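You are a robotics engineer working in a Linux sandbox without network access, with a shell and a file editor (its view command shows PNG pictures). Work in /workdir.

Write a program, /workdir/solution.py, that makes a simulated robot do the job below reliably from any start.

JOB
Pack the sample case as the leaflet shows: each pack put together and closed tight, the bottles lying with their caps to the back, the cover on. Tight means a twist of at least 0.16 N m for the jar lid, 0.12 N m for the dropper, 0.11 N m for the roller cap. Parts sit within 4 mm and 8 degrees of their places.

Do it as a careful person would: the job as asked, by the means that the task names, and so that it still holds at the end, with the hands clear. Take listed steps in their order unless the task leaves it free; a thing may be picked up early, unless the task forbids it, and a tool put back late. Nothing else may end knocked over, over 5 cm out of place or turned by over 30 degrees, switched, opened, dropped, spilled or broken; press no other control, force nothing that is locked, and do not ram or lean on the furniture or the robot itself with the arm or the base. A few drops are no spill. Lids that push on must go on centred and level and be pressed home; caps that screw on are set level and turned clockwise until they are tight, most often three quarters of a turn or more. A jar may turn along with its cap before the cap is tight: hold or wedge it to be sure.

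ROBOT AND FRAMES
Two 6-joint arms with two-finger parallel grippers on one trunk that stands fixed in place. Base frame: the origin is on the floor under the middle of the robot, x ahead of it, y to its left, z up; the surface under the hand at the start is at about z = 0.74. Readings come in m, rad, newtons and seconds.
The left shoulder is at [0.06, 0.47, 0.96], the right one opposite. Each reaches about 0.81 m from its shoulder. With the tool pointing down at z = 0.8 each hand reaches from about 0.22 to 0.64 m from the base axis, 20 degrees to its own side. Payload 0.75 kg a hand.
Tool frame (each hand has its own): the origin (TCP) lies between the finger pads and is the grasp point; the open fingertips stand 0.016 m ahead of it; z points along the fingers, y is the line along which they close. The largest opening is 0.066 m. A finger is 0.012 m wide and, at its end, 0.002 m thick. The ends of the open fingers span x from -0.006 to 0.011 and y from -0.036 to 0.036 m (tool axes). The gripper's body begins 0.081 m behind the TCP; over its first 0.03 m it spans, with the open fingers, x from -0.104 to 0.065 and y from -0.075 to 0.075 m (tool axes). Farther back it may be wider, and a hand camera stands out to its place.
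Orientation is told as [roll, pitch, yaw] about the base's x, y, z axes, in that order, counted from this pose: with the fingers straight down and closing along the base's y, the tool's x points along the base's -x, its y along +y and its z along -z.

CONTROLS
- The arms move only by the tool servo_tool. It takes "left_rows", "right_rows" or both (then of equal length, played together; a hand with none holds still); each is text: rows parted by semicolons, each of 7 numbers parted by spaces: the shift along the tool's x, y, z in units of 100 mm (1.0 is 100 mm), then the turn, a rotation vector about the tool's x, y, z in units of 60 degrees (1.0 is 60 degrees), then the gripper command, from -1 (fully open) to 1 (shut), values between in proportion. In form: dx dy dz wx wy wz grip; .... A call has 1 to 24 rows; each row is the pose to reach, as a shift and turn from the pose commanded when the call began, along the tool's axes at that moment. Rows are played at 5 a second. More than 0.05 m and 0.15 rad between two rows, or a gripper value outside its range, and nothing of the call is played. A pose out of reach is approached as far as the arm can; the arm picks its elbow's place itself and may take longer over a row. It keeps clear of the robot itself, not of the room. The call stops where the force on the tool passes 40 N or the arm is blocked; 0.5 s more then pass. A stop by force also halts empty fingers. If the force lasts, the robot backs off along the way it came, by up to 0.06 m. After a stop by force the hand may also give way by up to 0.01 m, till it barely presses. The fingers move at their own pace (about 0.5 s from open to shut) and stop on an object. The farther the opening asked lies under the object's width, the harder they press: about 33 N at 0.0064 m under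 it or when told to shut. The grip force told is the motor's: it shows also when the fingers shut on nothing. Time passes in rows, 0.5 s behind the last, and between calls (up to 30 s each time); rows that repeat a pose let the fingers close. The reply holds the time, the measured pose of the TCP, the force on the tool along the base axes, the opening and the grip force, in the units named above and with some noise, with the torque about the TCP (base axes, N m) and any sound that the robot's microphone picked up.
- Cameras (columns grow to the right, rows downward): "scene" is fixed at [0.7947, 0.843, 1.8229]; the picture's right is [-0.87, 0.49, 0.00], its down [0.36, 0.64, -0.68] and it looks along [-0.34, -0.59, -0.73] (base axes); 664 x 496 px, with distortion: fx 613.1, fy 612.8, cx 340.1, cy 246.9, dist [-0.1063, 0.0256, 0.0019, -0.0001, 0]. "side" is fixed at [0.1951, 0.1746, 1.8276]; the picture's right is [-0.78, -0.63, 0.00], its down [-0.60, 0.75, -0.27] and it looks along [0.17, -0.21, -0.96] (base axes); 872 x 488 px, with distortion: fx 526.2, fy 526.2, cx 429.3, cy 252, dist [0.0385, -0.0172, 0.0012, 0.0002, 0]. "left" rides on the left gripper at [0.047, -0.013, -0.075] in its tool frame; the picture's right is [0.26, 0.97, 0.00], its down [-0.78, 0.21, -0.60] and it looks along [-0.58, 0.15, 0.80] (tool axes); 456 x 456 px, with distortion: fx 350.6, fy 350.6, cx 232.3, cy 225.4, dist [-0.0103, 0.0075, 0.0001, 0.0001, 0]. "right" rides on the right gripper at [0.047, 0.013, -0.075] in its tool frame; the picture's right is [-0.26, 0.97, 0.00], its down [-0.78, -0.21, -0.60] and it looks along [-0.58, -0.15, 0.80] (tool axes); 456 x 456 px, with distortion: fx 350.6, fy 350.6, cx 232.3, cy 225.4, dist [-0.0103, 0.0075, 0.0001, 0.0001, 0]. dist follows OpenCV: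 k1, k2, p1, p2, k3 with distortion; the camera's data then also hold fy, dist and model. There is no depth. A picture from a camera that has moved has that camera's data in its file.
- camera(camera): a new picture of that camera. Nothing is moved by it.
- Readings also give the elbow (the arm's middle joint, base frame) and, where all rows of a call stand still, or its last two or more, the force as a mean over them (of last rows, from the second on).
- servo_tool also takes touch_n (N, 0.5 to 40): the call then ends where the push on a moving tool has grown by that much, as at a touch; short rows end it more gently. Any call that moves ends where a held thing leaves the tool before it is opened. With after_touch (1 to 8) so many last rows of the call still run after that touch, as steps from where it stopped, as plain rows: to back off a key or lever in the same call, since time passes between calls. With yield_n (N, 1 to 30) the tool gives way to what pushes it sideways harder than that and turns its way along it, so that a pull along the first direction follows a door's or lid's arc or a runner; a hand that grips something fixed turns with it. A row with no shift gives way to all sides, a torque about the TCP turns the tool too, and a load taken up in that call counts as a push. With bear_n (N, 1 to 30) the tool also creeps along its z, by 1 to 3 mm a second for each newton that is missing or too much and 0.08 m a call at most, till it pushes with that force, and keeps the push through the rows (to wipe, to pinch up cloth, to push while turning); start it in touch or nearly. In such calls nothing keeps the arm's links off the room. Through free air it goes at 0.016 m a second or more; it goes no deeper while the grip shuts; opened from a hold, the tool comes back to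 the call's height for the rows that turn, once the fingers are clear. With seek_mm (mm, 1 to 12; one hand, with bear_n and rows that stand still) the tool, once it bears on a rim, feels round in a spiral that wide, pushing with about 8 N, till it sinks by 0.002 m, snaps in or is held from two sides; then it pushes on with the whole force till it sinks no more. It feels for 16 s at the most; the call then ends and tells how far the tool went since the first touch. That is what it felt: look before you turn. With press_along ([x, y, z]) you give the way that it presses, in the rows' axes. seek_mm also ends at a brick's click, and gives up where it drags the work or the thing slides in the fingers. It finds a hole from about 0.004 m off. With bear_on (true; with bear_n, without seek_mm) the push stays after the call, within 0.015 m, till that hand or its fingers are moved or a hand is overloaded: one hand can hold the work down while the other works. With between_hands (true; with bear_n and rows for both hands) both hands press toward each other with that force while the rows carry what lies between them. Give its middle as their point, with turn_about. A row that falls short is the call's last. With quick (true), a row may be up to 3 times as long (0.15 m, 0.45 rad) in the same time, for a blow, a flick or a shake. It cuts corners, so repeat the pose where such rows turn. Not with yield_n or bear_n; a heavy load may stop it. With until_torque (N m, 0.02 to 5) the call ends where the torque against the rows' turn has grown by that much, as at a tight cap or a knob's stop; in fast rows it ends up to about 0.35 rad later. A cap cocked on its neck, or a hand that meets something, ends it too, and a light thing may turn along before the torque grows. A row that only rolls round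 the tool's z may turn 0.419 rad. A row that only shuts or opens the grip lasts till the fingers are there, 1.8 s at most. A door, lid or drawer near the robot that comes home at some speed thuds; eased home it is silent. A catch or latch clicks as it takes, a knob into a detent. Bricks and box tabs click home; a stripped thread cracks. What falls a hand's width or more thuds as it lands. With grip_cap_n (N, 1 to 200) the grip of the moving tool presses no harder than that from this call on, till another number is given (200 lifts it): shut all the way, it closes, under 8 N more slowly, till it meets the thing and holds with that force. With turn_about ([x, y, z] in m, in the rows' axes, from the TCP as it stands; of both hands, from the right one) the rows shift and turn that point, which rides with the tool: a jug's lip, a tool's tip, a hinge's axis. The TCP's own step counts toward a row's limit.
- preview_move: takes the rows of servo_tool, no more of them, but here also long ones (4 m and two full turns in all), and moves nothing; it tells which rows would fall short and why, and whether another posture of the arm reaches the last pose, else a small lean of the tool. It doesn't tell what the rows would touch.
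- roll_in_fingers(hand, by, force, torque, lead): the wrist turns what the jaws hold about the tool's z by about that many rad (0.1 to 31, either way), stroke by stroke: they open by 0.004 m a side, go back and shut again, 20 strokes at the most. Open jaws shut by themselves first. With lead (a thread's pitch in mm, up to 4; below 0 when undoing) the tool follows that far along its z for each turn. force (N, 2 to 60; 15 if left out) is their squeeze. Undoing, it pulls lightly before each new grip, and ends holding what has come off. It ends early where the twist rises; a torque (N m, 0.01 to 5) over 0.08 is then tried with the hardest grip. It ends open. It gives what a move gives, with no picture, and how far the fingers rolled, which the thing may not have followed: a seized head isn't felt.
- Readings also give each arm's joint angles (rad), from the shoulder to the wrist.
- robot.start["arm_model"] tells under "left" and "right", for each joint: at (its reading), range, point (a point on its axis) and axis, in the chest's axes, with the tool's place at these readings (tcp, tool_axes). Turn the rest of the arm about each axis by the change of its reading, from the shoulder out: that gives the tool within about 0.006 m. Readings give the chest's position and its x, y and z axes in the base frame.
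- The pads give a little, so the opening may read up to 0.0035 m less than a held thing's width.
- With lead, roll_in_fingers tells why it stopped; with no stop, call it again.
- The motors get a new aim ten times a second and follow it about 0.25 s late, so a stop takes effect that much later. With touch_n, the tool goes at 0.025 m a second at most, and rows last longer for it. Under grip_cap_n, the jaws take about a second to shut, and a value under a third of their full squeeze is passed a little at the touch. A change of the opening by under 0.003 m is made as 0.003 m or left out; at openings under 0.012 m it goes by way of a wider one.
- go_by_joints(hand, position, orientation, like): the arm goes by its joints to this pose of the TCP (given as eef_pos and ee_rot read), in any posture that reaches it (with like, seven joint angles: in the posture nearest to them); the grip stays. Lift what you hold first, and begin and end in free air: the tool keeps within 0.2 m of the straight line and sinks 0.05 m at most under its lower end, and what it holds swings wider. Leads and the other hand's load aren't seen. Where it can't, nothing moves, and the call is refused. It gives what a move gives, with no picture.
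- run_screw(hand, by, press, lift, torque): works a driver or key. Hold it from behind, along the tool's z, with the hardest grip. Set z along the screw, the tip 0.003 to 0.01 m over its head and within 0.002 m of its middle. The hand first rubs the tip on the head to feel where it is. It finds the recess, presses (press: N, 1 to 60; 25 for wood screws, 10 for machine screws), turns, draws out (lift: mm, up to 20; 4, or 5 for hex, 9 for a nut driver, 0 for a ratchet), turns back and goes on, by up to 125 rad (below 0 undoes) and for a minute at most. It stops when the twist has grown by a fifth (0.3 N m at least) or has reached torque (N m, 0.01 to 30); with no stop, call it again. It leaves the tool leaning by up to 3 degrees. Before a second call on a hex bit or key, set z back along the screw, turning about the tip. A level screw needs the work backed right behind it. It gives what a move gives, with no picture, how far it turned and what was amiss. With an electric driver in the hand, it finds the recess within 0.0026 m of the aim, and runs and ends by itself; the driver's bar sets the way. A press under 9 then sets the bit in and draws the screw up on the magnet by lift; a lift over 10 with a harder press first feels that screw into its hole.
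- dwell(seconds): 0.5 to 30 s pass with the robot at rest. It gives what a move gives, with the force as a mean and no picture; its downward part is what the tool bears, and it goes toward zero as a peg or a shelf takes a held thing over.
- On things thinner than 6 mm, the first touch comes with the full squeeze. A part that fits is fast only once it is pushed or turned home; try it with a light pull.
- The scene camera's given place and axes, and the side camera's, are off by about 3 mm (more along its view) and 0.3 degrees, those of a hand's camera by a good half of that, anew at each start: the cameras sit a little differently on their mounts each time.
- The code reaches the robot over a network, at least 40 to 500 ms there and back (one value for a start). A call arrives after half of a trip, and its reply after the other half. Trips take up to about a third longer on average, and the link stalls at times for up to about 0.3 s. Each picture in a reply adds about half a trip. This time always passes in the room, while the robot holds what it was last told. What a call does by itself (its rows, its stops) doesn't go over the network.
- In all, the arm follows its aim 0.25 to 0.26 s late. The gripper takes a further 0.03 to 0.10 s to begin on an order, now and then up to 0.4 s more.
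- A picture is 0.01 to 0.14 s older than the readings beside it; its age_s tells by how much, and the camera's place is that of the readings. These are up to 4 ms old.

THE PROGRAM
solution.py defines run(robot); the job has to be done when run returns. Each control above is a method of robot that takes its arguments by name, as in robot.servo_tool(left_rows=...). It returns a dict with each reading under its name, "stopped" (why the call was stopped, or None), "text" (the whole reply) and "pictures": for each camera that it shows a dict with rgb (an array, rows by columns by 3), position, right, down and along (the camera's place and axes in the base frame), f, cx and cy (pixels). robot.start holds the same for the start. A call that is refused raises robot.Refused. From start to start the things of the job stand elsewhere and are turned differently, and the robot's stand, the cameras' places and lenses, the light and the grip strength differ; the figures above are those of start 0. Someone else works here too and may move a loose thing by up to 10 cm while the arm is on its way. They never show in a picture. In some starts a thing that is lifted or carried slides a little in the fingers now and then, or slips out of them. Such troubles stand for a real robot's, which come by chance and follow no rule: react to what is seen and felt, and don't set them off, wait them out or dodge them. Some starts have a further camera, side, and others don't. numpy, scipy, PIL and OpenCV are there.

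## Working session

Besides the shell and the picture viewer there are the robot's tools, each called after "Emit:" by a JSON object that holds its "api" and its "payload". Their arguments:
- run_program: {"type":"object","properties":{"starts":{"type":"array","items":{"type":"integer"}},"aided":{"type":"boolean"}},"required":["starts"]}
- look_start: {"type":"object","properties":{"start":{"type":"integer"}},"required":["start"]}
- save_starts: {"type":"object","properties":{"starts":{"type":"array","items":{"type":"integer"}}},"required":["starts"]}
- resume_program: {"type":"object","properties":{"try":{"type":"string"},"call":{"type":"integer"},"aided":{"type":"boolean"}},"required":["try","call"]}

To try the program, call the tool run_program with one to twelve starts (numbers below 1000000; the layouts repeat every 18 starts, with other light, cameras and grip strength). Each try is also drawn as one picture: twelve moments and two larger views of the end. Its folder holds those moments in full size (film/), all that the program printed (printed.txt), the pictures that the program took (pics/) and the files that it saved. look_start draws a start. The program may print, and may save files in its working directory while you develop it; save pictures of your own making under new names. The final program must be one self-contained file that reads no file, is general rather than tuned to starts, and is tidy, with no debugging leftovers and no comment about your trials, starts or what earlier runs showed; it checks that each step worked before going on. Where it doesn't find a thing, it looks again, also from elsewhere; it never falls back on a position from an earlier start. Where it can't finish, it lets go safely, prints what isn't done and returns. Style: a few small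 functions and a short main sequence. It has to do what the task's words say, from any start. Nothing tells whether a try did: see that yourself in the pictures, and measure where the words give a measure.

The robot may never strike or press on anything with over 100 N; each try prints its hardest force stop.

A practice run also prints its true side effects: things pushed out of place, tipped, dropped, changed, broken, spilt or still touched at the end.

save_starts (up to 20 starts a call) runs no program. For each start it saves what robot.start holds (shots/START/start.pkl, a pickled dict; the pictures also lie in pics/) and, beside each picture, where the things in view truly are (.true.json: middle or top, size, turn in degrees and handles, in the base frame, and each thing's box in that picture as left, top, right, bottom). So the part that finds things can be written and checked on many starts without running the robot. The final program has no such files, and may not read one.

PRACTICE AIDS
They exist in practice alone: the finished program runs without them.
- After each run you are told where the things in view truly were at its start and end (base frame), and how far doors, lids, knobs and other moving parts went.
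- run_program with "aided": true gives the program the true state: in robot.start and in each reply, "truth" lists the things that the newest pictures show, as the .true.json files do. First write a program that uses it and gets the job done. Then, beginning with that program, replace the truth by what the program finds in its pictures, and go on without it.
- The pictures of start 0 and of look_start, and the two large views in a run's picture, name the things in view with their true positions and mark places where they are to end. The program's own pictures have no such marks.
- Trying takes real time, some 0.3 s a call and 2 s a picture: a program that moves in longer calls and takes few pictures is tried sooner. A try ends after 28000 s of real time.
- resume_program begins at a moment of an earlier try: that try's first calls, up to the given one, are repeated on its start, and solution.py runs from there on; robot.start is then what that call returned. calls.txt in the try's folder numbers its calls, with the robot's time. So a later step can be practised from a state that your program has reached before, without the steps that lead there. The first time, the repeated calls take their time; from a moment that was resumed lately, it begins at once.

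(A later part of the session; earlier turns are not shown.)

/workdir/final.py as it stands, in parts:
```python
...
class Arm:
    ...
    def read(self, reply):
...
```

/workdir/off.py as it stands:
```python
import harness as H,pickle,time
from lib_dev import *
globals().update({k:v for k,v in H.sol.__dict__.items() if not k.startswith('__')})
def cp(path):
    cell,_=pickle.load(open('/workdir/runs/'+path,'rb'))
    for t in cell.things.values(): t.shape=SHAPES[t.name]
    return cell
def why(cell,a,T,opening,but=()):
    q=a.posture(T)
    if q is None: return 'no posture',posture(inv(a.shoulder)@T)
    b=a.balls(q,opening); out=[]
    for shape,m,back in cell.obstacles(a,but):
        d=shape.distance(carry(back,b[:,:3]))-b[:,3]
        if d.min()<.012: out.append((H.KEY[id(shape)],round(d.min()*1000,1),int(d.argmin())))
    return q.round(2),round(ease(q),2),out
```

View /workdir/view/a.png

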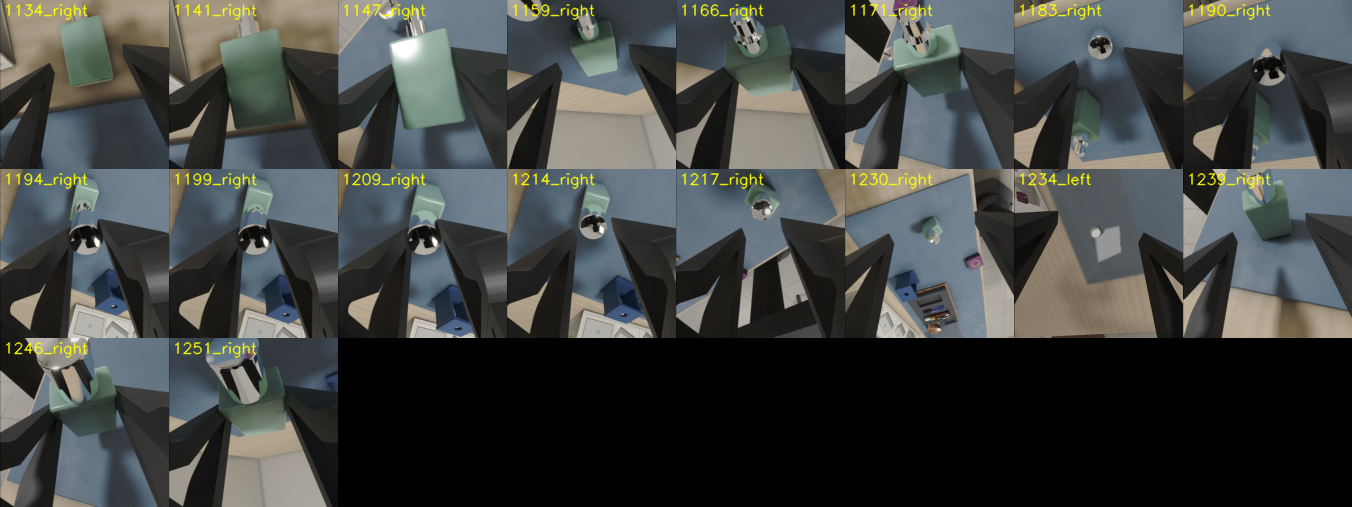

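```bash
cd /workdir; python3 build.py; wc -l final.py; python3 dry.py 2 14 2>&1 | tail -8; diff final.py final_064.py | head -150; free -m
```

```text
used once: ['__getitem__']
2398 lines; over 130: 0 longest 130
2397 final.py
2 0 OK calls 677 cpu 32 reloc ['dropper bottle 1.577', 'insert 1.416', 'roller cap 0.3 None', 'roller cap 0.3 None', 'roller bottle 1.597', 'roller cap 1.388', 'perfume bottle 1.987', 'perfume bottle 0.3 None', 'perfume bottle 1.3', 'compact 1.925'] low [] meet 5 []
14 0 OK calls 548 cpu 23 reloc ['perfume bottle 0.3 None', 'perfume bottle 1.689'] low [] meet 5 []
314,319c314,317
<         middle, sums = poses[len(poses) // 2], []
<         u, v = self.normals(carry(middle, outline[0]), outline[1] @ middle[:3, :3].T).T
<         for some in np.array_split(poses, len(poses) // 400 + 1):
<             points = outline[0] @ np.swapaxes(some[:, :3, :3], 1, 2) + some[:, None, :3, 3]
<             sums.append(np.tensordot(sample(self.flow(blur), self.project(points)), np.c_[u * u - v * v, 2 * u * v] / 1000))
<         return np.concatenate(sums)
---
>         points = outline[0] @ np.swapaxes(poses[..., :3, :3], -1, -2) + poses[..., None, :3, 3]
>         first = poses.reshape(-1, 4, 4)[poses.size // 32]
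>         u, v = self.normals(carry(first, outline[0]), outline[1] @ first[:3, :3].T).T
>         return np.tensordot(sample(self.flow(blur), self.project(points)), np.c_[u * u - v * v, 2 * u * v] / 1000)
554,555c552
< BOARD_TOP, TABLE_TOP = 0.75, 0.74
< FOAM_TOP, COVER_TOP = 26, 56
---
> BOARD_TOP, TABLE_TOP, FOAM_TOP = 0.75, 0.74, 26
584c581
<     'cover': Shape(block(248, 152, 0, COVER_TOP), lathe((11.7, COVER_TOP), (11.7, 74.3)), clear=True, step=4),
---
>     'cover': Shape(block(248, 152, 0, 56), lathe((11.7, 56), (11.7, 74.3)), clear=True, step=4),
599c596
<         self.tight = self.has_fallen = False
---
>         self.tight = False
626d622
<         self.has_fallen |= bool(carry(self.pose, self.shape.corners)[:, 2].min() > BOARD_TOP + 4 * MM)
1854,1861c1850,1854
<     """The level of table, board or foam under these points; of the cover too, while a fallen thing is missing."""
<     levels, tops = TABLE_TOP, {'board': 0, 'case': FOAM_TOP}
<     if cell['cover'] in cell.loose() and any(thing.has_fallen and thing.local is None for thing in cell.things.values()):
<         tops['cover'] = COVER_TOP
<     for name, top in tops.items():
<         over = (abs(carry(inv(cell[name].pose), points)[..., :2]) < cell[name].shape.corners.max(0)[:2]).all(-1)
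<         levels = np.where(over, BOARD_TOP + top * MM, levels)
<     return levels
---
>     """The level of table, board or foam under these points."""
>     def over(name):
>         return (abs(carry(inv(cell[name].pose), points)[..., :2]) < cell[name].shape.corners.max(0)[:2]).all(-1)
> 
>     return np.where(over('case'), BOARD_TOP + FOAM_TOP * MM, np.where(over('board'), BOARD_TOP, TABLE_TOP))
1911a1905,1909
> def has_fallen(thing):
>     """Whether a lost thing was last seen above the board."""
>     return thing.last is not None and bool(carry(thing.last, thing.shape.corners)[:, 2].min() > BOARD_TOP + 4 * MM)
> 
> 
1913c1911
<     """The free places where the pictures most look like a thing; on the case or the cover only if it has fallen."""
---
>     """The free places where the pictures most look like a thing; on the case only if it has fallen."""
1923c1921
<             if other.name not in ['board'] + ['case', 'cover'] * thing.has_fallen and other.root not in cell.arms:
---
>             if other.name not in ['board'] + ['case'] * has_fallen(thing) and other.root not in cell.arms:
1982c1980
<                for other in cell.loose() if other.name != 'case')
---
>                for other in cell.loose() if other.name in COLOURS)
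2020c2018
<     views = showing(views, np.r_[spot[:2], ground(cell, spot) + max(height, 7 * MM)])
---
>     views = showing(views, np.r_[spot[:2], ground(cell, spot) + height])
2030c2028
<     if views and thing.has_fallen and thing.name != 'cover' and ground(cell, spot) == BOARD_TOP + FOAM_TOP * MM:
---
>     if views and has_fallen(thing) and thing.name != 'cover' and ground(cell, spot) > BOARD_TOP:
               total        used        free      shared  buff/cache   available
Mem:            3984         368        3473          13         408        3616
Swap:              0           0           0
```

```bash
cd /workdir; cp final.py solution.py; cp final.py final_065.py; python3 -c "import ast;ast.parse(open('solution.py').read())"
```

```text
(no output)
```

Emit:
{"api": "run_program", "payload": {"starts": [324,325,326,327,328,329,330,331,332,333]}}

```text
start 324: the program ran to its end; ended at 2356 s after 1468 calls; force stops 0; side effects: none; picture: runs/065_start324/film.png
truly, at the start (base frame, m): cream jar middle [0.368, 0.353, 0.766], turned -46.0 degrees; inner cup middle [0.39, 0.081, 0.764], turned 134.0 degrees; jar liner middle [0.412, 0.242, 0.754], turned -90.0 degrees; dropper bottle middle [0.37, -0.296, 0.788], turned -54.0 degrees; roller bottle middle [0.395, -0.395, 0.781], turned 110.0 degrees; perfume bottle middle [0.583, -0.396, 0.791], turned -65.0 degrees; powder compact middle [0.402, -0.164, 0.759], turned 66.0 degrees; case cover middle [0.557, 0.31, 0.787], turned -90.0 degrees; jar lid middle [0.407, 0.16, 0.758], turned -90.0 degrees; dropper middle [0.587, -0.18, 0.809], turned -90.0 degrees; roller insert middle [0.484, -0.187, 0.757], turned -180.0 degrees; roller cap middle [0.463, -0.253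, 0.76], turned 151.0 degrees; perfume cap middle [0.582, -0.296, 0.763], turned 171.0 degrees; dropper hanger middle [0.587, -0.18, 0.782], turned -90.0 degrees; kitting board middle [0.502, 0.02, 0.745], turned -90.0 degrees; sample case middle [0.547, 0.02, 0.763], turned -90.0 degrees
truly, at the end (base frame, m): cream jar middle [0.577, 0.102, 0.778], turned 99.0 degrees; inner cup middle [0.578, 0.102, 0.781], turned -42.0 degrees; jar liner middle [0.578, 0.101, 0.793], turned -117.0 degrees; dropper bottle middle [0.53, 0.035, 0.779], turned -90.0 degrees; roller bottle middle [0.536, -0.013, 0.777], turned 91.0 degrees; perfume bottle middle [0.543, -0.066, 0.776], turned -89.0 degrees; powder compact middle [0.505, 0.101, 0.776], turned 91.0 degrees; case cover middle [0.544, 0.017, 0.793], turned -89.0 degrees; jar lid middle [0.577, 0.102, 0.793], turned 161.0 degrees; dropper middle [0.549, 0.035, 0.779], turned 90.0 degrees; roller insert middle [0.57, -0.012, 0.777], turned -89.0 degrees; roller cap middle [0.571, -0.012, 0.777], turned 1.0 degrees; perfume cap middle [0.576, -0.065, 0.776], turned -89.0 degrees

start 325: the program ran to its end; ended at 2348 s after 1375 calls; force stops 0; side effects: none; picture: runs/065_start325/film.png
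truly, at the start (base frame, m): cream jar middle [0.358, 0.328, 0.766], turned -90.0 degrees; inner cup middle [0.433, 0.33, 0.764], turned -121.0 degrees; jar liner middle [0.393, 0.237, 0.754], turned 29.0 degrees; dropper bottle middle [0.355, -0.383, 0.788], turned 110.0 degrees; roller bottle middle [0.377, -0.212, 0.781], turned 16.0 degrees; perfume bottle middle [0.521, -0.47, 0.752], turned 23.0 degrees; powder compact middle [0.413, 0.006, 0.759], turned 146.0 degrees; case cover middle [0.557, 0.31, 0.787], turned -90.0 degrees; jar lid middle [0.407, 0.16, 0.758], turned -90.0 degrees; dropper middle [0.587, -0.18, 0.809], turned -90.0 degrees; roller insert middle [0.531, -0.216, 0.757], turned 80.0 degrees; roller cap middle [0.402, -0.099, 0.76], turned 71.0 degrees; perfume cap middle [0.356, -0.32, 0.763], turned 159.0 degrees; dropper hanger middle [0.587, -0.18, 0.782], turned -90.0 degrees; kitting board middle [0.502, 0.02, 0.745], turned -90.0 degrees; sample case middle [0.547, 0.02, 0.763], turned -90.0 degrees
truly, at the end (base frame, m): cream jar middle [0.577, 0.103, 0.778], turned -106.0 degrees; inner cup middle [0.578, 0.103, 0.781], turned -111.0 degrees; jar liner middle [0.578, 0.103, 0.793], turned 173.0 degrees; dropper bottle middle [0.528, 0.037, 0.779], turned 90.0 degrees; roller bottle middle [0.535, -0.009, 0.777], turned 90.0 degrees; perfume bottle middle [0.541, -0.064, 0.776], turned 91.0 degrees; powder compact middle [0.504, 0.103, 0.776], turned 180.0 degrees; case cover middle [0.543, 0.018, 0.793], turned -89.0 degrees; jar lid middle [0.577, 0.103, 0.793], turned -151.0 degrees; dropper middle [0.548, 0.037, 0.779], turned -90.0 degrees; roller insert middle [0.568, -0.009, 0.777], turned -92.0 degrees; roller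 cap middle [0.569, -0.009, 0.777], turned 90.0 degrees; perfume cap middle [0.574, -0.064, 0.776], turned 91.0 degrees
Setback: the roller cap is not where it was.

start 326: the program ran to its end; ended at 2841 s after 1365 calls; force stops 0; side effects: none; picture: runs/065_start326/film.png
truly, at the start (base frame, m): cream jar middle [0.343, 0.441, 0.766], turned 61.0 degrees; inner cup middle [0.306, 0.34, 0.764], turned 89.0 degrees; jar liner middle [0.314, 0.247, 0.754], turned -156.0 degrees; dropper bottle middle [0.31, 0.111, 0.788], turned -94.0 degrees; roller bottle middle [0.547, -0.301, 0.781], turned 158.0 degrees; perfume bottle middle [0.313, -0.29, 0.791], turned 10.0 degrees; powder compact middle [0.354, -0.376, 0.759], turned -154.0 degrees; case cover middle [0.507, 0.31, 0.787], turned -90.0 degrees; jar lid middle [0.345, 0.034, 0.758], turned 89.0 degrees; dropper middle [0.537, -0.18, 0.809], turned -90.0 degrees; roller insert middle [0.563, -0.349, 0.757], turned 24.0 degrees; roller cap middle [0.56, -0.262, 0.76], turned 128.0 degrees; perfume cap middle [0.442, -0.31, 0.763], turned 61.0 degrees; kitting board middle [0.452, 0.02, 0.745], turned -90.0 degrees; sample case middle [0.497, 0.02, 0.763], turned -90.0 degrees; dropper hanger middle [0.537, -0.18, 0.782], turned -90.0 degrees
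truly, at the end (base frame, m): cream jar middle [0.531, 0.101, 0.778], turned -26.0 degrees; inner cup middle [0.53, 0.102, 0.781], turned 28.0 degrees; jar liner middle [0.531, 0.101, 0.793], turned -60.0 degrees; dropper bottle middle [0.481, 0.036, 0.779], turned 90.0 degrees; roller bottle middle [0.488, -0.01, 0.777], turned 90.0 degrees; perfume bottle middle [0.494, -0.065, 0.776], turned -89.0 degrees; powder compact middle [0.458, 0.102, 0.776], turned 180.0 degrees; case cover middle [0.497, 0.018, 0.793], turned 90.0 degrees; jar lid middle [0.531, 0.101, 0.793], turned 114.0 degrees; dropper middle [0.5, 0.036, 0.779], turned -90.0 degrees; roller insert middle [0.521, -0.011, 0.777], turned -90.0 degrees; roller cap middle [0.522, -0.011, 0.777], turned -90.0 degrees; perfume cap middle [0.527, -0.064, 0.776], turned -89.0 degrees; dropper hanger middle [0.537, -0.18, 0.782], turned -90.0 degrees

start 327: the program ran to its end; ended at 2471 s after 1271 calls; force stops 0; side effects: none; picture: runs/065_start327/film.png
truly, at the start (base frame, m): cream jar middle [0.373, 0.456, 0.766], turned 72.0 degrees; inner cup middle [0.316, 0.32, 0.764], turned -117.0 degrees; jar liner middle [0.362, 0.242, 0.754], turned -90.0 degrees; dropper bottle middle [0.396, -0.22, 0.788], turned -113.0 degrees; roller bottle middle [0.549, -0.358, 0.781], turned 69.0 degrees; perfume bottle middle [0.329, -0.065, 0.791], turned 6.0 degrees; powder compact middle [0.379, -0.341, 0.759], turned 10.0 degrees; case cover middle [0.56, 0.394, 0.787], turned 74.0 degrees; jar lid middle [0.342, 0.109, 0.758], turned -85.0 degrees; dropper middle [0.537, -0.18, 0.809], turned -90.0 degrees; roller insert middle [0.358, 0.013, 0.757], turned -37.0 degrees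; roller cap middle [0.335, -0.21, 0.76], turned -115.0 degrees; perfume cap middle [0.452, -0.385, 0.763], turned -23.0 degrees; kitting board middle [0.452, 0.02, 0.745], turned -90.0 degrees; sample case middle [0.497, 0.02, 0.763], turned -90.0 degrees; dropper hanger middle [0.537, -0.18, 0.782], turned -90.0 degrees
truly, at the end (base frame, m): cream jar middle [0.529, 0.102, 0.778], turned 166.0 degrees; inner cup middle [0.528, 0.103, 0.781], turned 57.0 degrees; jar liner middle [0.528, 0.103, 0.793], turned 166.0 degrees; dropper bottle middle [0.48, 0.037, 0.779], turned -90.0 degrees; roller bottle middle [0.487, -0.011, 0.777], turned -91.0 degrees; perfume bottle middle [0.494, -0.064, 0.776], turned -90.0 degrees; powder compact middle [0.457, 0.103, 0.776], turned 0.0 degrees; case cover middle [0.495, 0.019, 0.793], turned 90.0 degrees; jar lid middle [0.529, 0.102, 0.793], turned -3.0 degrees; dropper middle [0.5, 0.037, 0.779], turned -90.0 degrees; roller insert middle [0.52, -0.011, 0.777], turned -88.0 degrees; roller cap middle [0.521, -0.011, 0.777], turned 173.0 degrees; perfume cap middle [0.526, -0.064, 0.776], turned -90.0 degrees; dropper hanger middle [0.537, -0.18, 0.782], turned -90.0 degrees
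Setback: the compact slipped out of the right hand.

start 328: the program ran to its end; ended at 2327 s after 1364 calls; force stops 0; side effects: none; picture: runs/065_start328/film.png
truly, at the start (base frame, m): cream jar middle [0.388, 0.393, 0.766], turned 148.0 degrees; inner cup middle [0.362, 0.12, 0.764], turned 73.0 degrees; jar liner middle [0.441, 0.465, 0.752], turned 93.0 degrees; dropper bottle middle [0.35, -0.093, 0.788], turned -27.0 degrees; roller bottle middle [0.509, -0.187, 0.781], turned 54.0 degrees; perfume bottle middle [0.369, -0.264, 0.791], turned 145.0 degrees; powder compact middle [0.49, -0.327, 0.759], turned 110.0 degrees; case cover middle [0.557, 0.31, 0.787], turned -90.0 degrees; jar lid middle [0.409, 0.009, 0.758], turned 23.0 degrees; dropper middle [0.587, -0.18, 0.809], turned -90.0 degrees; roller insert middle [0.548, -0.39, 0.757], turned -165.0 degrees; roller cap middle [0.362, -0.348, 0.76], turned 45.0 degrees; perfume cap middle [0.45, -0.225, 0.763], turned -45.0 degrees; kitting board middle [0.502, 0.02, 0.745], turned -90.0 degrees; sample case middle [0.547, 0.02, 0.763], turned -90.0 degrees; dropper hanger middle [0.587, -0.18, 0.782], turned -90.0 degrees
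truly, at the end (base frame, m): cream jar middle [0.578, 0.104, 0.778], turned 140.0 degrees; inner cup middle [0.579, 0.104, 0.781], turned -133.0 degrees; jar liner middle [0.579, 0.104, 0.793], turned 39.0 degrees; dropper bottle middle [0.531, 0.038, 0.779], turned 91.0 degrees; roller bottle middle [0.537, -0.011, 0.777], turned 92.0 degrees; perfume bottle middle [0.545, -0.065, 0.776], turned 91.0 degrees; powder compact middle [0.506, 0.102, 0.776], turned -89.0 degrees; case cover middle [0.547, 0.018, 0.793], turned -89.0 degrees; jar lid middle [0.578, 0.104, 0.793], turned -12.0 degrees; dropper middle [0.551, 0.038, 0.779], turned -89.0 degrees; roller insert middle [0.571, -0.01, 0.777], turned -89.0 degrees; roller cap middle [0.572, -0.01, 0.777], turned 91.0 degrees; perfume cap middle [0.577, -0.064, 0.776], turned -89.0 degrees
Setback: the cover is not where it was.

start 329: the program ran to its end; ended at 2456 s after 1427 calls; force stops 0; side effects: none; picture: runs/065_start329/film.png
truly, at the start (base frame, m): cream jar middle [0.368, 0.344, 0.766], turned -170.0 degrees; inner cup middle [0.428, 0.255, 0.764], turned -171.0 degrees; jar liner middle [0.367, 0.133, 0.754], turned 52.0 degrees; dropper bottle middle [0.386, -0.468, 0.788], turned -90.0 degrees; roller bottle middle [0.644, -0.332, 0.781], turned -39.0 degrees; perfume bottle middle [0.577, -0.344, 0.791], turned 136.0 degrees; powder compact middle [0.367, -0.3, 0.759], turned 37.0 degrees; case cover middle [0.557, 0.26, 0.787], turned -90.0 degrees; jar lid middle [0.413, 0.042, 0.758], turned 53.0 degrees; dropper middle [0.587, -0.23, 0.809], turned -90.0 degrees; roller insert middle [0.412, -0.147, 0.757], turned -70.0 degrees; roller cap middle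 [0.593, -0.427, 0.76], turned 80.0 degrees; perfume cap middle [0.378, -0.22, 0.763], turned -114.0 degrees; kitting board middle [0.502, -0.03, 0.745], turned -90.0 degrees; sample case middle [0.547, -0.03, 0.763], turned -90.0 degrees; dropper hanger middle [0.587, -0.23, 0.782], turned -90.0 degrees
truly, at the end (base frame, m): cream jar middle [0.579, 0.051, 0.778], turned 155.0 degrees; inner cup middle [0.58, 0.052, 0.781], turned 158.0 degrees; dropper bottle middle [0.531, -0.016, 0.779], turned -90.0 degrees; roller bottle middle [0.538, -0.064, 0.777], turned 86.0 degrees; perfume bottle middle [0.544, -0.117, 0.776], turned 90.0 degrees; powder compact middle [0.507, 0.051, 0.776], turned -90.0 degrees; case cover middle [0.546, -0.035, 0.793], turned -90.0 degrees; jar lid middle [0.579, 0.051, 0.793], turned -11.0 degrees; dropper middle [0.55, -0.016, 0.779], turned 90.0 degrees; roller insert middle [0.571, -0.064, 0.777], turned 91.0 degrees; roller cap middle [0.572, -0.064, 0.777], turned 91.0 degrees; perfume cap middle [0.577, -0.117, 0.776], turned -90.0 degrees
Setback: the jar slipped out of the left hand.

start 330: the program ran to its end; ended at 2297 s after 1315 calls; force stops 0; side effects: none; picture: runs/065_start330/film.png
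truly, at the start (base frame, m): cream jar middle [0.379, 0.449, 0.766], turned 50.0 degrees; inner cup middle [0.409, 0.349, 0.764], turned 12.0 degrees; jar liner middle [0.366, 0.238, 0.754], turned -62.0 degrees; dropper bottle middle [0.474, -0.387, 0.788], turned 159.0 degrees; roller bottle middle [0.579, -0.236, 0.781], turned -135.0 degrees; perfume bottle middle [0.516, -0.331, 0.791], turned -42.0 degrees; powder compact middle [0.386, 0.115, 0.759], turned 152.0 degrees; case cover middle [0.557, 0.31, 0.787], turned -90.0 degrees; jar lid middle [0.417, 0.021, 0.758], turned 177.0 degrees; dropper middle [0.587, -0.18, 0.809], turned -90.0 degrees; roller insert middle [0.354, -0.275, 0.757], turned -130.0 degrees; roller cap middle [0.391, -0.12, 0.76], turned -24.0 degrees; perfume cap middle [0.549, -0.408, 0.763], turned 95.0 degrees; kitting board middle [0.502, 0.02, 0.745], turned -90.0 degrees; sample case middle [0.547, 0.02, 0.763], turned -90.0 degrees; dropper hanger middle [0.587, -0.18, 0.782], turned -90.0 degrees
truly, at the end (base frame, m): cream jar middle [0.58, 0.106, 0.778], turned 136.0 degrees; inner cup middle [0.581, 0.106, 0.781], turned 37.0 degrees; jar liner middle [0.581, 0.106, 0.793], turned 72.0 degrees; dropper bottle middle [0.533, 0.038, 0.779], turned -89.0 degrees; roller bottle middle [0.539, -0.006, 0.777], turned -2.0 degrees; perfume bottle middle [0.546, -0.061, 0.776], turned -90.0 degrees; powder compact middle [0.508, 0.106, 0.776], turned 90.0 degrees; case cover middle [0.547, 0.022, 0.793], turned -89.0 degrees; jar lid middle [0.58, 0.106, 0.793], turned 161.0 degrees; dropper middle [0.552, 0.039, 0.779], turned -89.0 degrees; roller insert middle [0.572, -0.006, 0.777], turned -89.0 degrees; roller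 cap middle [0.573, -0.006, 0.777], turned -90.0 degrees; perfume cap middle [0.578, -0.061, 0.776], turned 90.0 degrees
Setback: the perfume bottle does not seem to be in its seat.

start 331: the program ran to its end; ended at 2419 s after 1556 calls; force stops 0; side effects: none; picture: runs/065_start331/film.png
truly, at the start (base frame, m): cream jar middle [0.363, 0.4, 0.766], turned 170.0 degrees; inner cup middle [0.37, 0.288, 0.764], turned -104.0 degrees; jar liner middle [0.319, 0.042, 0.754], turned -170.0 degrees; dropper bottle middle [0.343, -0.531, 0.756], turned -177.0 degrees; roller bottle middle [0.519, -0.382, 0.781], turned -131.0 degrees; perfume bottle middle [0.5, -0.451, 0.791], turned 108.0 degrees; powder compact middle [0.396, -0.352, 0.759], turned 47.0 degrees; case cover middle [0.507, 0.26, 0.787], turned -90.0 degrees; jar lid middle [0.363, -0.108, 0.758], turned -10.0 degrees; dropper middle [0.537, -0.23, 0.809], turned -90.0 degrees; roller insert middle [0.429, -0.199, 0.757], turned -128.0 degrees; roller cap middle [0.406, -0.428, 0.76], turned 96.0 degrees; perfume cap middle [0.462, -0.349, 0.763], turned -74.0 degrees; kitting board middle [0.452, -0.03, 0.745], turned -90.0 degrees; dropper hanger middle [0.537, -0.23, 0.782], turned -90.0 degrees; sample case middle [0.497, -0.03, 0.763], turned -90.0 degrees
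truly, at the end (base frame, m): cream jar middle [0.525, 0.05, 0.778], turned -64.0 degrees; inner cup middle [0.525, 0.05, 0.781], turned -115.0 degrees; jar liner middle [0.525, 0.05, 0.793], turned 57.0 degrees; dropper bottle middle [0.477, -0.017, 0.779], turned 91.0 degrees; roller bottle middle [0.484, -0.063, 0.777], turned -87.0 degrees; perfume bottle middle [0.491, -0.118, 0.776], turned -90.0 degrees; powder compact middle [0.453, 0.048, 0.776], turned 0.0 degrees; case cover middle [0.492, -0.036, 0.793], turned -89.0 degrees; jar lid middle [0.525, 0.05, 0.793], turned 29.0 degrees; dropper middle [0.497, -0.016, 0.779], turned -89.0 degrees; roller insert middle [0.517, -0.063, 0.777], turned -89.0 degrees; roller cap middle [0.518, -0.063, 0.777], turned 91.0 degrees; perfume cap middle [0.524, -0.118, 0.776], turned 90.0 degrees; dropper hanger middle [0.537, -0.23, 0.782], turned -90.0 degrees
Setback: the insert did not go into its seat.

start 332: the program ran to its end; ended at 6037 s after 2828 calls; force stops 0; side effects: none; picture: runs/065_start332/film.png
truly, at the start (base frame, m): cream jar middle [0.348, 0.396, 0.766], turned 55.0 degrees; inner cup middle [0.344, 0.299, 0.764], turned 87.0 degrees; jar liner middle [0.362, 0.192, 0.754], turned -90.0 degrees; dropper bottle middle [0.377, -0.347, 0.788], turned -91.0 degrees; roller bottle middle [0.421, -0.355, 0.781], turned -147.0 degrees; perfume bottle middle [0.56, -0.368, 0.791], turned -138.0 degrees; powder compact middle [0.361, -0.034, 0.759], turned -109.0 degrees; case cover middle [0.486, 0.295, 0.787], turned -87.0 degrees; jar lid middle [0.328, -0.117, 0.758], turned -40.0 degrees; dropper middle [0.537, -0.23, 0.809], turned -90.0 degrees; roller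 insert middle [0.379, -0.458, 0.757], turned 92.0 degrees; roller cap middle [0.549, -0.428, 0.76], turned 54.0 degrees; perfume cap middle [0.331, -0.384, 0.763], turned 105.0 degrees; kitting board middle [0.452, -0.03, 0.745], turned -90.0 degrees; sample case middle [0.497, -0.03, 0.763], turned -90.0 degrees; dropper hanger middle [0.537, -0.23, 0.782], turned -90.0 degrees
truly, at the end (base frame, m): cream jar middle [0.528, 0.051, 0.778], turned 4.0 degrees; inner cup middle [0.529, 0.052, 0.781], turned 32.0 degrees; jar liner middle [0.528, 0.052, 0.793], turned -128.0 degrees; dropper bottle middle [0.482, -0.016, 0.778], turned -90.0 degrees; roller bottle middle [0.486, -0.062, 0.777], turned 91.0 degrees; perfume bottle middle [0.492, -0.116, 0.776], turned -90.0 degrees; powder compact middle [0.457, 0.052, 0.776], turned -90.0 degrees; case cover middle [0.495, -0.033, 0.793], turned -90.0 degrees; jar lid middle [0.528, 0.051, 0.793], turned -45.0 degrees; dropper middle [0.501, -0.016, 0.778], turned 90.0 degrees; roller insert middle [0.519, -0.061, 0.777], turned -89.0 degrees; roller cap middle [0.52, -0.061, 0.777], turned 91.0 degrees; perfume cap middle [0.524, -0.116, 0.776], turned -90.0 degrees; dropper hanger middle [0.537, -0.23, 0.782], turned -90.0 degrees
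Setback: the cover slipped out of the left hand.
Setback: the cover is not where it was.
Setback: cannot find the cover.
Setback: cannot find the cover.
Setback: cannot find the cover.
Setback: missed the cover.
Setback: cannot find the cover.
Setback: cannot find the cover.
Setback: cannot find the cover.

start 333: the program ran to its end; ended at 2485 s after 1332 calls; force stops 0; side effects: none; picture: runs/065_start333/film.png
truly, at the start (base frame, m): cream jar middle [0.297, 0.413, 0.766], turned -32.0 degrees; inner cup middle [0.513, 0.192, 0.764], turned 48.0 degrees; jar liner middle [0.289, 0.138, 0.754], turned -60.0 degrees; dropper bottle middle [0.392, -0.149, 0.788], turned 37.0 degrees; roller bottle middle [0.264, -0.253, 0.781], turned 116.0 degrees; perfume bottle middle [0.311, -0.074, 0.791], turned 41.0 degrees; powder compact middle [0.287, -0.409, 0.759], turned -12.0 degrees; case cover middle [0.455, 0.382, 0.787], turned 88.0 degrees; jar lid middle [0.297, 0.037, 0.758], turned 128.0 degrees; dropper middle [0.487, -0.18, 0.809], turned -90.0 degrees; roller insert middle [0.516, -0.368, 0.757], turned 38.0 degrees; roller cap middle [0.344, -0.417, 0.76], turned 4.0 degrees; perfume cap middle [0.453, -0.401, 0.763], turned 29.0 degrees; sample case middle [0.447, 0.02, 0.763], turned -90.0 degrees; kitting board middle [0.402, 0.02, 0.745], turned -90.0 degrees; dropper hanger middle [0.487, -0.18, 0.782], turned -90.0 degrees
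truly, at the end (base frame, m): cream jar middle [0.479, 0.1, 0.778], turned -62.0 degrees; inner cup middle [0.48, 0.1, 0.781], turned -175.0 degrees; jar liner middle [0.48, 0.1, 0.793], turned 176.0 degrees; dropper bottle middle [0.43, 0.035, 0.779], turned -90.0 degrees; roller bottle middle [0.438, -0.013, 0.777], turned 89.0 degrees; perfume bottle middle [0.442, -0.067, 0.776], turned -90.0 degrees; powder compact middle [0.407, 0.099, 0.776], turned -90.0 degrees; case cover middle [0.444, 0.016, 0.793], turned -90.0 degrees; jar lid middle [0.479, 0.1, 0.793], turned 116.0 degrees; dropper middle [0.45, 0.035, 0.779], turned -90.0 degrees; roller cap middle [0.472, -0.013, 0.777], turned -1.0 degrees; perfume cap middle [0.475, -0.067, 0.776], turned 90.0 degrees; dropper hanger middle [0.487, -0.18, 0.782], turned -90.0 degrees
Setback: the roller cap slipped out of the right hand.
Setback: the perfume bottle slipped out of the right hand.
```

```bash
cd /workdir; cmp solution.py final.py && echo same; ls runs | tail -12; for s in 329 332 333; do echo == $s; cat runs/065_start$s/printed.txt; ls runs/065_start$s; ls runs/065_start$s/film; ls runs/065_start$s/pics | wc -l; done; cat pv.py
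```

```text
same
064_start322
064_start323
065_start324
065_start325
065_start326
065_start327
065_start328
065_start329
065_start330
065_start331
065_start332
065_start333
== 329
Setback: the jar slipped out of the left hand.
calls.txt
film
film.png
pics
printed.txt
solution.py
00_0s.png
01_47s.png
02_105s.png
03_195s.png
04_353s.png
05_563s.png
06_823s.png
07_1016s.png
08_1257s.png
09_1632s.png
10_2014s.png
11_2456s.png
490
== 332
Setback: the cover slipped out of the left hand.
Setback: the cover is not where it was.
Setback: cannot find the cover.
Setback: cannot find the cover.
Setback: cannot find the cover.
Setback: missed the cover.
Setback: cannot find the cover.
Setback: cannot find the cover.
Setback: cannot find the cover.
calls.txt
film
film.png
pics
printed.txt
solution.py
00_0s.png
01_94s.png
02_270s.png
03_562s.png
04_955s.png
05_1447s.png
06_2193s.png
07_2855s.png
08_3540s.png
09_4133s.png
10_5087s.png
11_6037s.png
1356
== 333
Setback: the roller cap slipped out of the right hand.
Setback: the perfume bottle slipped out of the right hand.
calls.txt
film
film.png
pics
printed.txt
solution.py
00_0s.png
01_50s.png
02_108s.png
03_203s.png
04_372s.png
05_582s.png
06_848s.png
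07_1046s.png
08_1287s.png
09_1677s.png
10_2061s.png
11_2485s.png
488
"""dev: python3 pv.py RUN from to cols scale [max] -> view/a.png of the program's own pictures"""
import sys,glob,os
from lib_dev import *
num=lambda f:int(os.path.basename(f).split('_')[0])
fs=[f for f in sorted(glob.glob(f'runs/{sys.argv[1]}/pics/*.png'),key=num) if int(sys.argv[2])<=num(f)<=int(sys.argv[3])][:int(sys.argv[6]) if len(sys.argv)>6 else 99]
sheet([(255*(np.array(Image.open(f).convert('RGB'))/255)**.7).astype(np.uint8) for f in fs],'a',int(sys.argv[4]),float(sys.argv[5]),[os.path.basename(f)[:-4] for f in fs])
```

View /workdir/runs/065_start332/film.png

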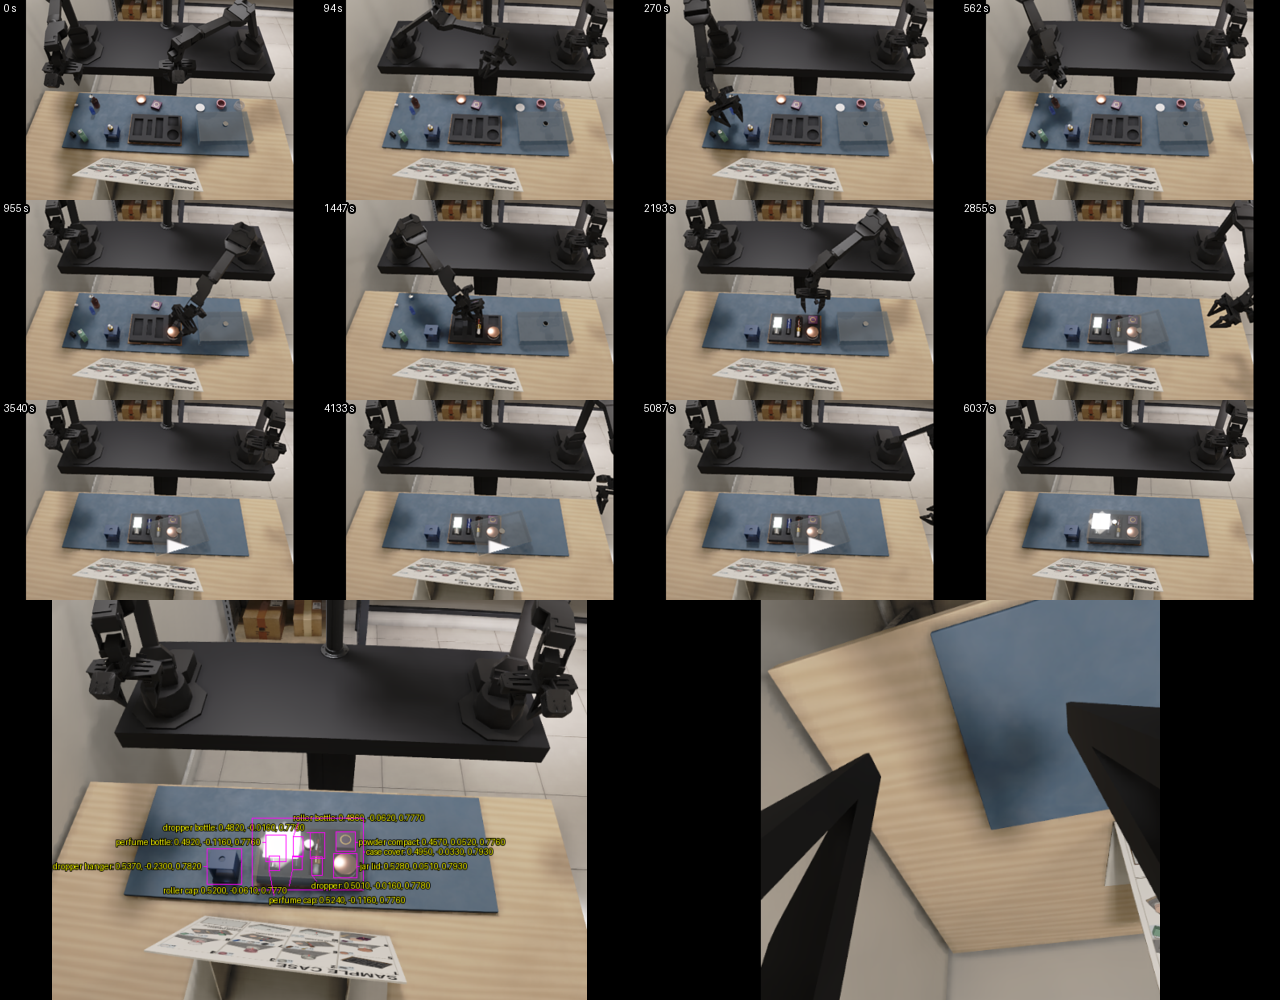

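```bash
cd /workdir; python3 - <<'EOF'
import glob,os
from PIL import Image
for s in (329,333):
    fs=sorted(glob.glob(f'runs/065_start{s}/pics/*.png'),key=lambda f:int(os.path.basename(f).split('_')[0]))
    print(s,' '.join(os.path.basename(f)[:-4].replace('_left','L').replace('_right','R').replace('_scene','S').replace('_side','D') for f in fs))
EOF
grep -n -i -E "torque|tight" solution.py | head -40; tail -75 solution.py
```

```text
329 000S 000L 000R 000D 007S 012L 016L 020L 024L 028L 034L 040L 043L 049R 052R 057R 063R 069R 072R 076R 080R 085R 088R 092R 095R 099R 102R 105R 109R 115L 118L 121L 125L 128L 131L 135L 138L 143R 146R 151R 158R 161R 167R 173L 176L 181R 184R 188R 191R 195R 198R 201R 205R 208R 214R 217R 220R 225L 228L 232L 236L 240R 245R 251L 254L 260R 264R 268R 271R 276L 279L 282L 285L 289R 294R 298R 303L 306L 309L 317L 324L 327L 330L 333L 336L 340L 344L 349R 352R 356L 360L 364L 371L 376L 390L 397L 402L 405R 408R 424L 427L 431R 435L 438L 442L 449L 455L 461L 475L 480R 484L 487L 490L 497L 502L 505L 515L 519R 523L 526L 531L 538L 545L 549L 559L 564L 574L 577L 583R 633R 658L 661R 667R 683L 686L 690R 693R 696R 699R 704R 712R 717R 732R 739R 742R 745R 768R 773R 778R 789R 793R 797L 847L 867L 871R 879R 886R 889L 892L 909R 912R 915R 918R 921R 926R 933R 939R 949R 956R 962R 968R 978R 983R 989R 1001R 1004R 1007R 1011R 1018R 1023R 1029R 1046R 1051R 1056R 1067R 1071R 1075L 1126L 1148L 1152R 1160R 1170R 1173L 1177L 1196R 1199R 1202R 1205R 1208R 1211R 1214R 1221R 1225R 1230R 1241R 1246R 1249R 1263R 1266R 1271L 1275R 1282R 1288R 1304R 1312R 1318R 1321L 1325L 1346R 1349R 1352R 1355R 1359L 1363R 1370R 1375R 1387L 1394L 1400L 1403R 1408R 1423L 1426L 1429L 1433L 1437R 1441R 1446L 1449L 1456L 1460L 1463R 1467R 1490R 1494R
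333 000S 000L 000R 000D 007S 013L 018L 023L 029L 033L 040L 045L 049L 056R 060R 064R 068R 072R 075R 080R 083R 087R 090R 094R 097R 101R 104R 108R 111R 117L 121L 124L 128L 131L 134L 138L 141L 146R 149R 153R 157R 161R 165R 170L 174L 180R 183R 187R 190R 194R 197R 200R 204R 207R 210R 215L 218L 222L 226L 231R 234R 239L 242L 248R 252R 256R 260R 265L 268L 272R 276R 280R 284L 287L 290L 293L 296L 304L 309L 312R 316R 332L 335L 338L 342L 345L 348L 355L 359L 363L 379L 384R 388L 391L 399L 402L 406L 416L 421R 425R 429L 432L 439L 443L 446L 458L 464L 475L 480L 484R 517L 520R 523R 538L 542L 547R 550R 553R 556R 560R 567R 570R 577R 599R 604R 608R 620R 625R 629L 681L 685R 694R 700R 703L 707L 723L 726L 731R 734R 737R 740R 744L 748R 755R 758R 771R 779R 783R 789R 811R 816R 820R 833R 836R 840R 852R 855R 858R 861R 864R 867R 871R 875R 880R 884R 887R 890R 893R 896R 903R 906R 917R 924R 929R 935R 945R 950R 955R 966R 970R 974L 1024L 1051L 1056R 1064R 1070R 1073L 1079L 1097R 1100R 1104R 1107R 1111R 1114R 1118R 1125R 1130R 1133R 1142R 1147R 1150R 1163R 1167R 1174R 1180R 1195R 1202R 1209R 1212R 1215R 1218R 1221R 1224R 1227R 1230R 1233R 1236R 1240R 1243R 1246R 1253R 1257R 1260L 1263L 1283R 1288R 1291R 1294R 1298R 1306R 1311R 1315L 1320L 1339L 1343L 1348R 1352L 1355L 1362L 1369L 1372R 1376R 1395L 1398L
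415:        self.force, self.torque = np.array(reply[self.name + '_force']), np.array(reply[self.name + '_wrist_torque'])
599:        self.tight = self.has_fallen = False
1719:def twist_tight(arm, giver, axis, twist):
1721:    felt, turned, start, tight = [0.0] * 6, 0.0, arm.aim, False
1722:    while not tight and turned < 5.6:
1728:        felt.append((giver.torque - arm.torque) @ arm.pose[:3, 2] / 2)
1729:        tight = np.mean(felt[-2:]) > twist + 0.12 or np.mean(felt[-6:]) > twist + 0.02 and min(felt[-6:]) > 0.7 * twist
1730:    return tight
1733:def tighten(cell, cap, twist):
1747:        if twist_tight(plan.arm, giver, plan.arm.aim @ local, twist):
1750:    raise Trouble(f'the {cap.name} did not get tight')
2282:    thing.local, thing.tight = shift(Z * HOME[thing.name] * MM), True
2285:def screw_tight(cell, cap):
2292:    local = tighten(cell, cap, TWIST[cap.name])
2293:    cap.local, cap.tight = shift(Z * HOME[cap.name] * MM), True
2300:    (put_in, 'jar'), (put_in, 'cup'), (put_in, 'liner'), (put_in, 'lid'), (screw_tight, 'lid'),
2301:    (put_in, 'dropper'), (screw_tight, 'dropper'), (put_in, 'dropper bottle'),
2302:    (put_in, 'insert'), (press_home, 'insert'), (put_in, 'roller cap'), (screw_tight, 'roller cap'), (put_in, 'roller bottle'),
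2309:    return thing.parent is cell[SEATS[thing.name].base] and not is_crooked(thing) if action is put_in else thing.tight
                if arm.pose[2, 3] < BOARD_TOP + 0.14:
                    arm.move(raised(arm.aim, lift(thing)), 0.05)
            elif arm.holding or arm.pose[2, 3] < BOARD_TOP + 0.12 or cell.clearance(arm, [arm.q]) < 10 * MM:
                release(arm)
        with suppress(Trouble):
            arm.anchor()


def persist(cell, action, *arguments):
    for _ in range(2):
        try:
            return action(cell, *arguments)
        except (Trouble, ValueError) as trouble:
            back_off(cell, trouble)
    return action(cell, *arguments)


def get_ready(cell):
    """Finds the case, calibrates the arms on it and finds the parts."""
    with cell.wary(0.112):
        for arm in cell.arms:
            arm.anchor()
        persist(cell, find_case)
        views = persist(cell, calibrate, cell.left) + persist(cell, calibrate, cell.right) + persist(cell, survey)
    for arm in cell.arms:
        balance(cell, arm, [view for view in views if view.arm is arm])
    cell['dropper'].parent, cell['dropper'].local = cell['hanger'], HANGING
    for name in SEARCH_ORDER:
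        persist(cell, find, cell[name], views, 2.5, 5)
    persist(cell, orient_caps, cell.known())


def check_packs(cell):
    """Takes the cover out of the way, if it can, and makes sure that it has not shifted a pack."""
    cover, case = cell['cover'], cell['case']
    if (put_aside(cell, cover) if cover.root in cell.arms
            else case.distance(cover.middle) > 0.07 or relocate(cell, cover, 0, lambda pose: 1.7, 0.3)):
        for pack in [thing for thing in cell.known() if thing.parent is case]:
            check_seat(cell, None, pack, SEATS[pack.name])


def work(cell):
    """Does the steps in their order; after trouble it finds what has gone astray and goes on from how things stand."""
    failures = Counter()
    while left := steps_left(cell):
        action, name = step = left[0]
        try:
            for thing in cell.things.values():
                if thing.local is None:
                    search(cell, thing)
            if steps_left(cell)[:1] == [step]:
                if failures[step] % 3 == 2:
                    empty_hands(cell)
                if failures[step] and name == 'cover':
                    check_packs(cell)
                action(cell, cell[name])
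        except (Trouble, ValueError) as trouble:
            failures[step] += 1
            back_off(cell, trouble)
            if failures[step] > 10:
                raise


def run(robot):
    cell = Cell(robot)
    try:
        get_ready(cell)
        work(cell)
    except Exception as trouble:
        print(f'Stopped: {trouble}. Not done:', ', '.join(f'{action.__name__} ({name})' for action, name in steps_left(cell)))
        with suppress(Trouble):
            empty_hands(cell)
    for arm in cell.arms:
        with suppress(Trouble):
            cell.park(arm)
```

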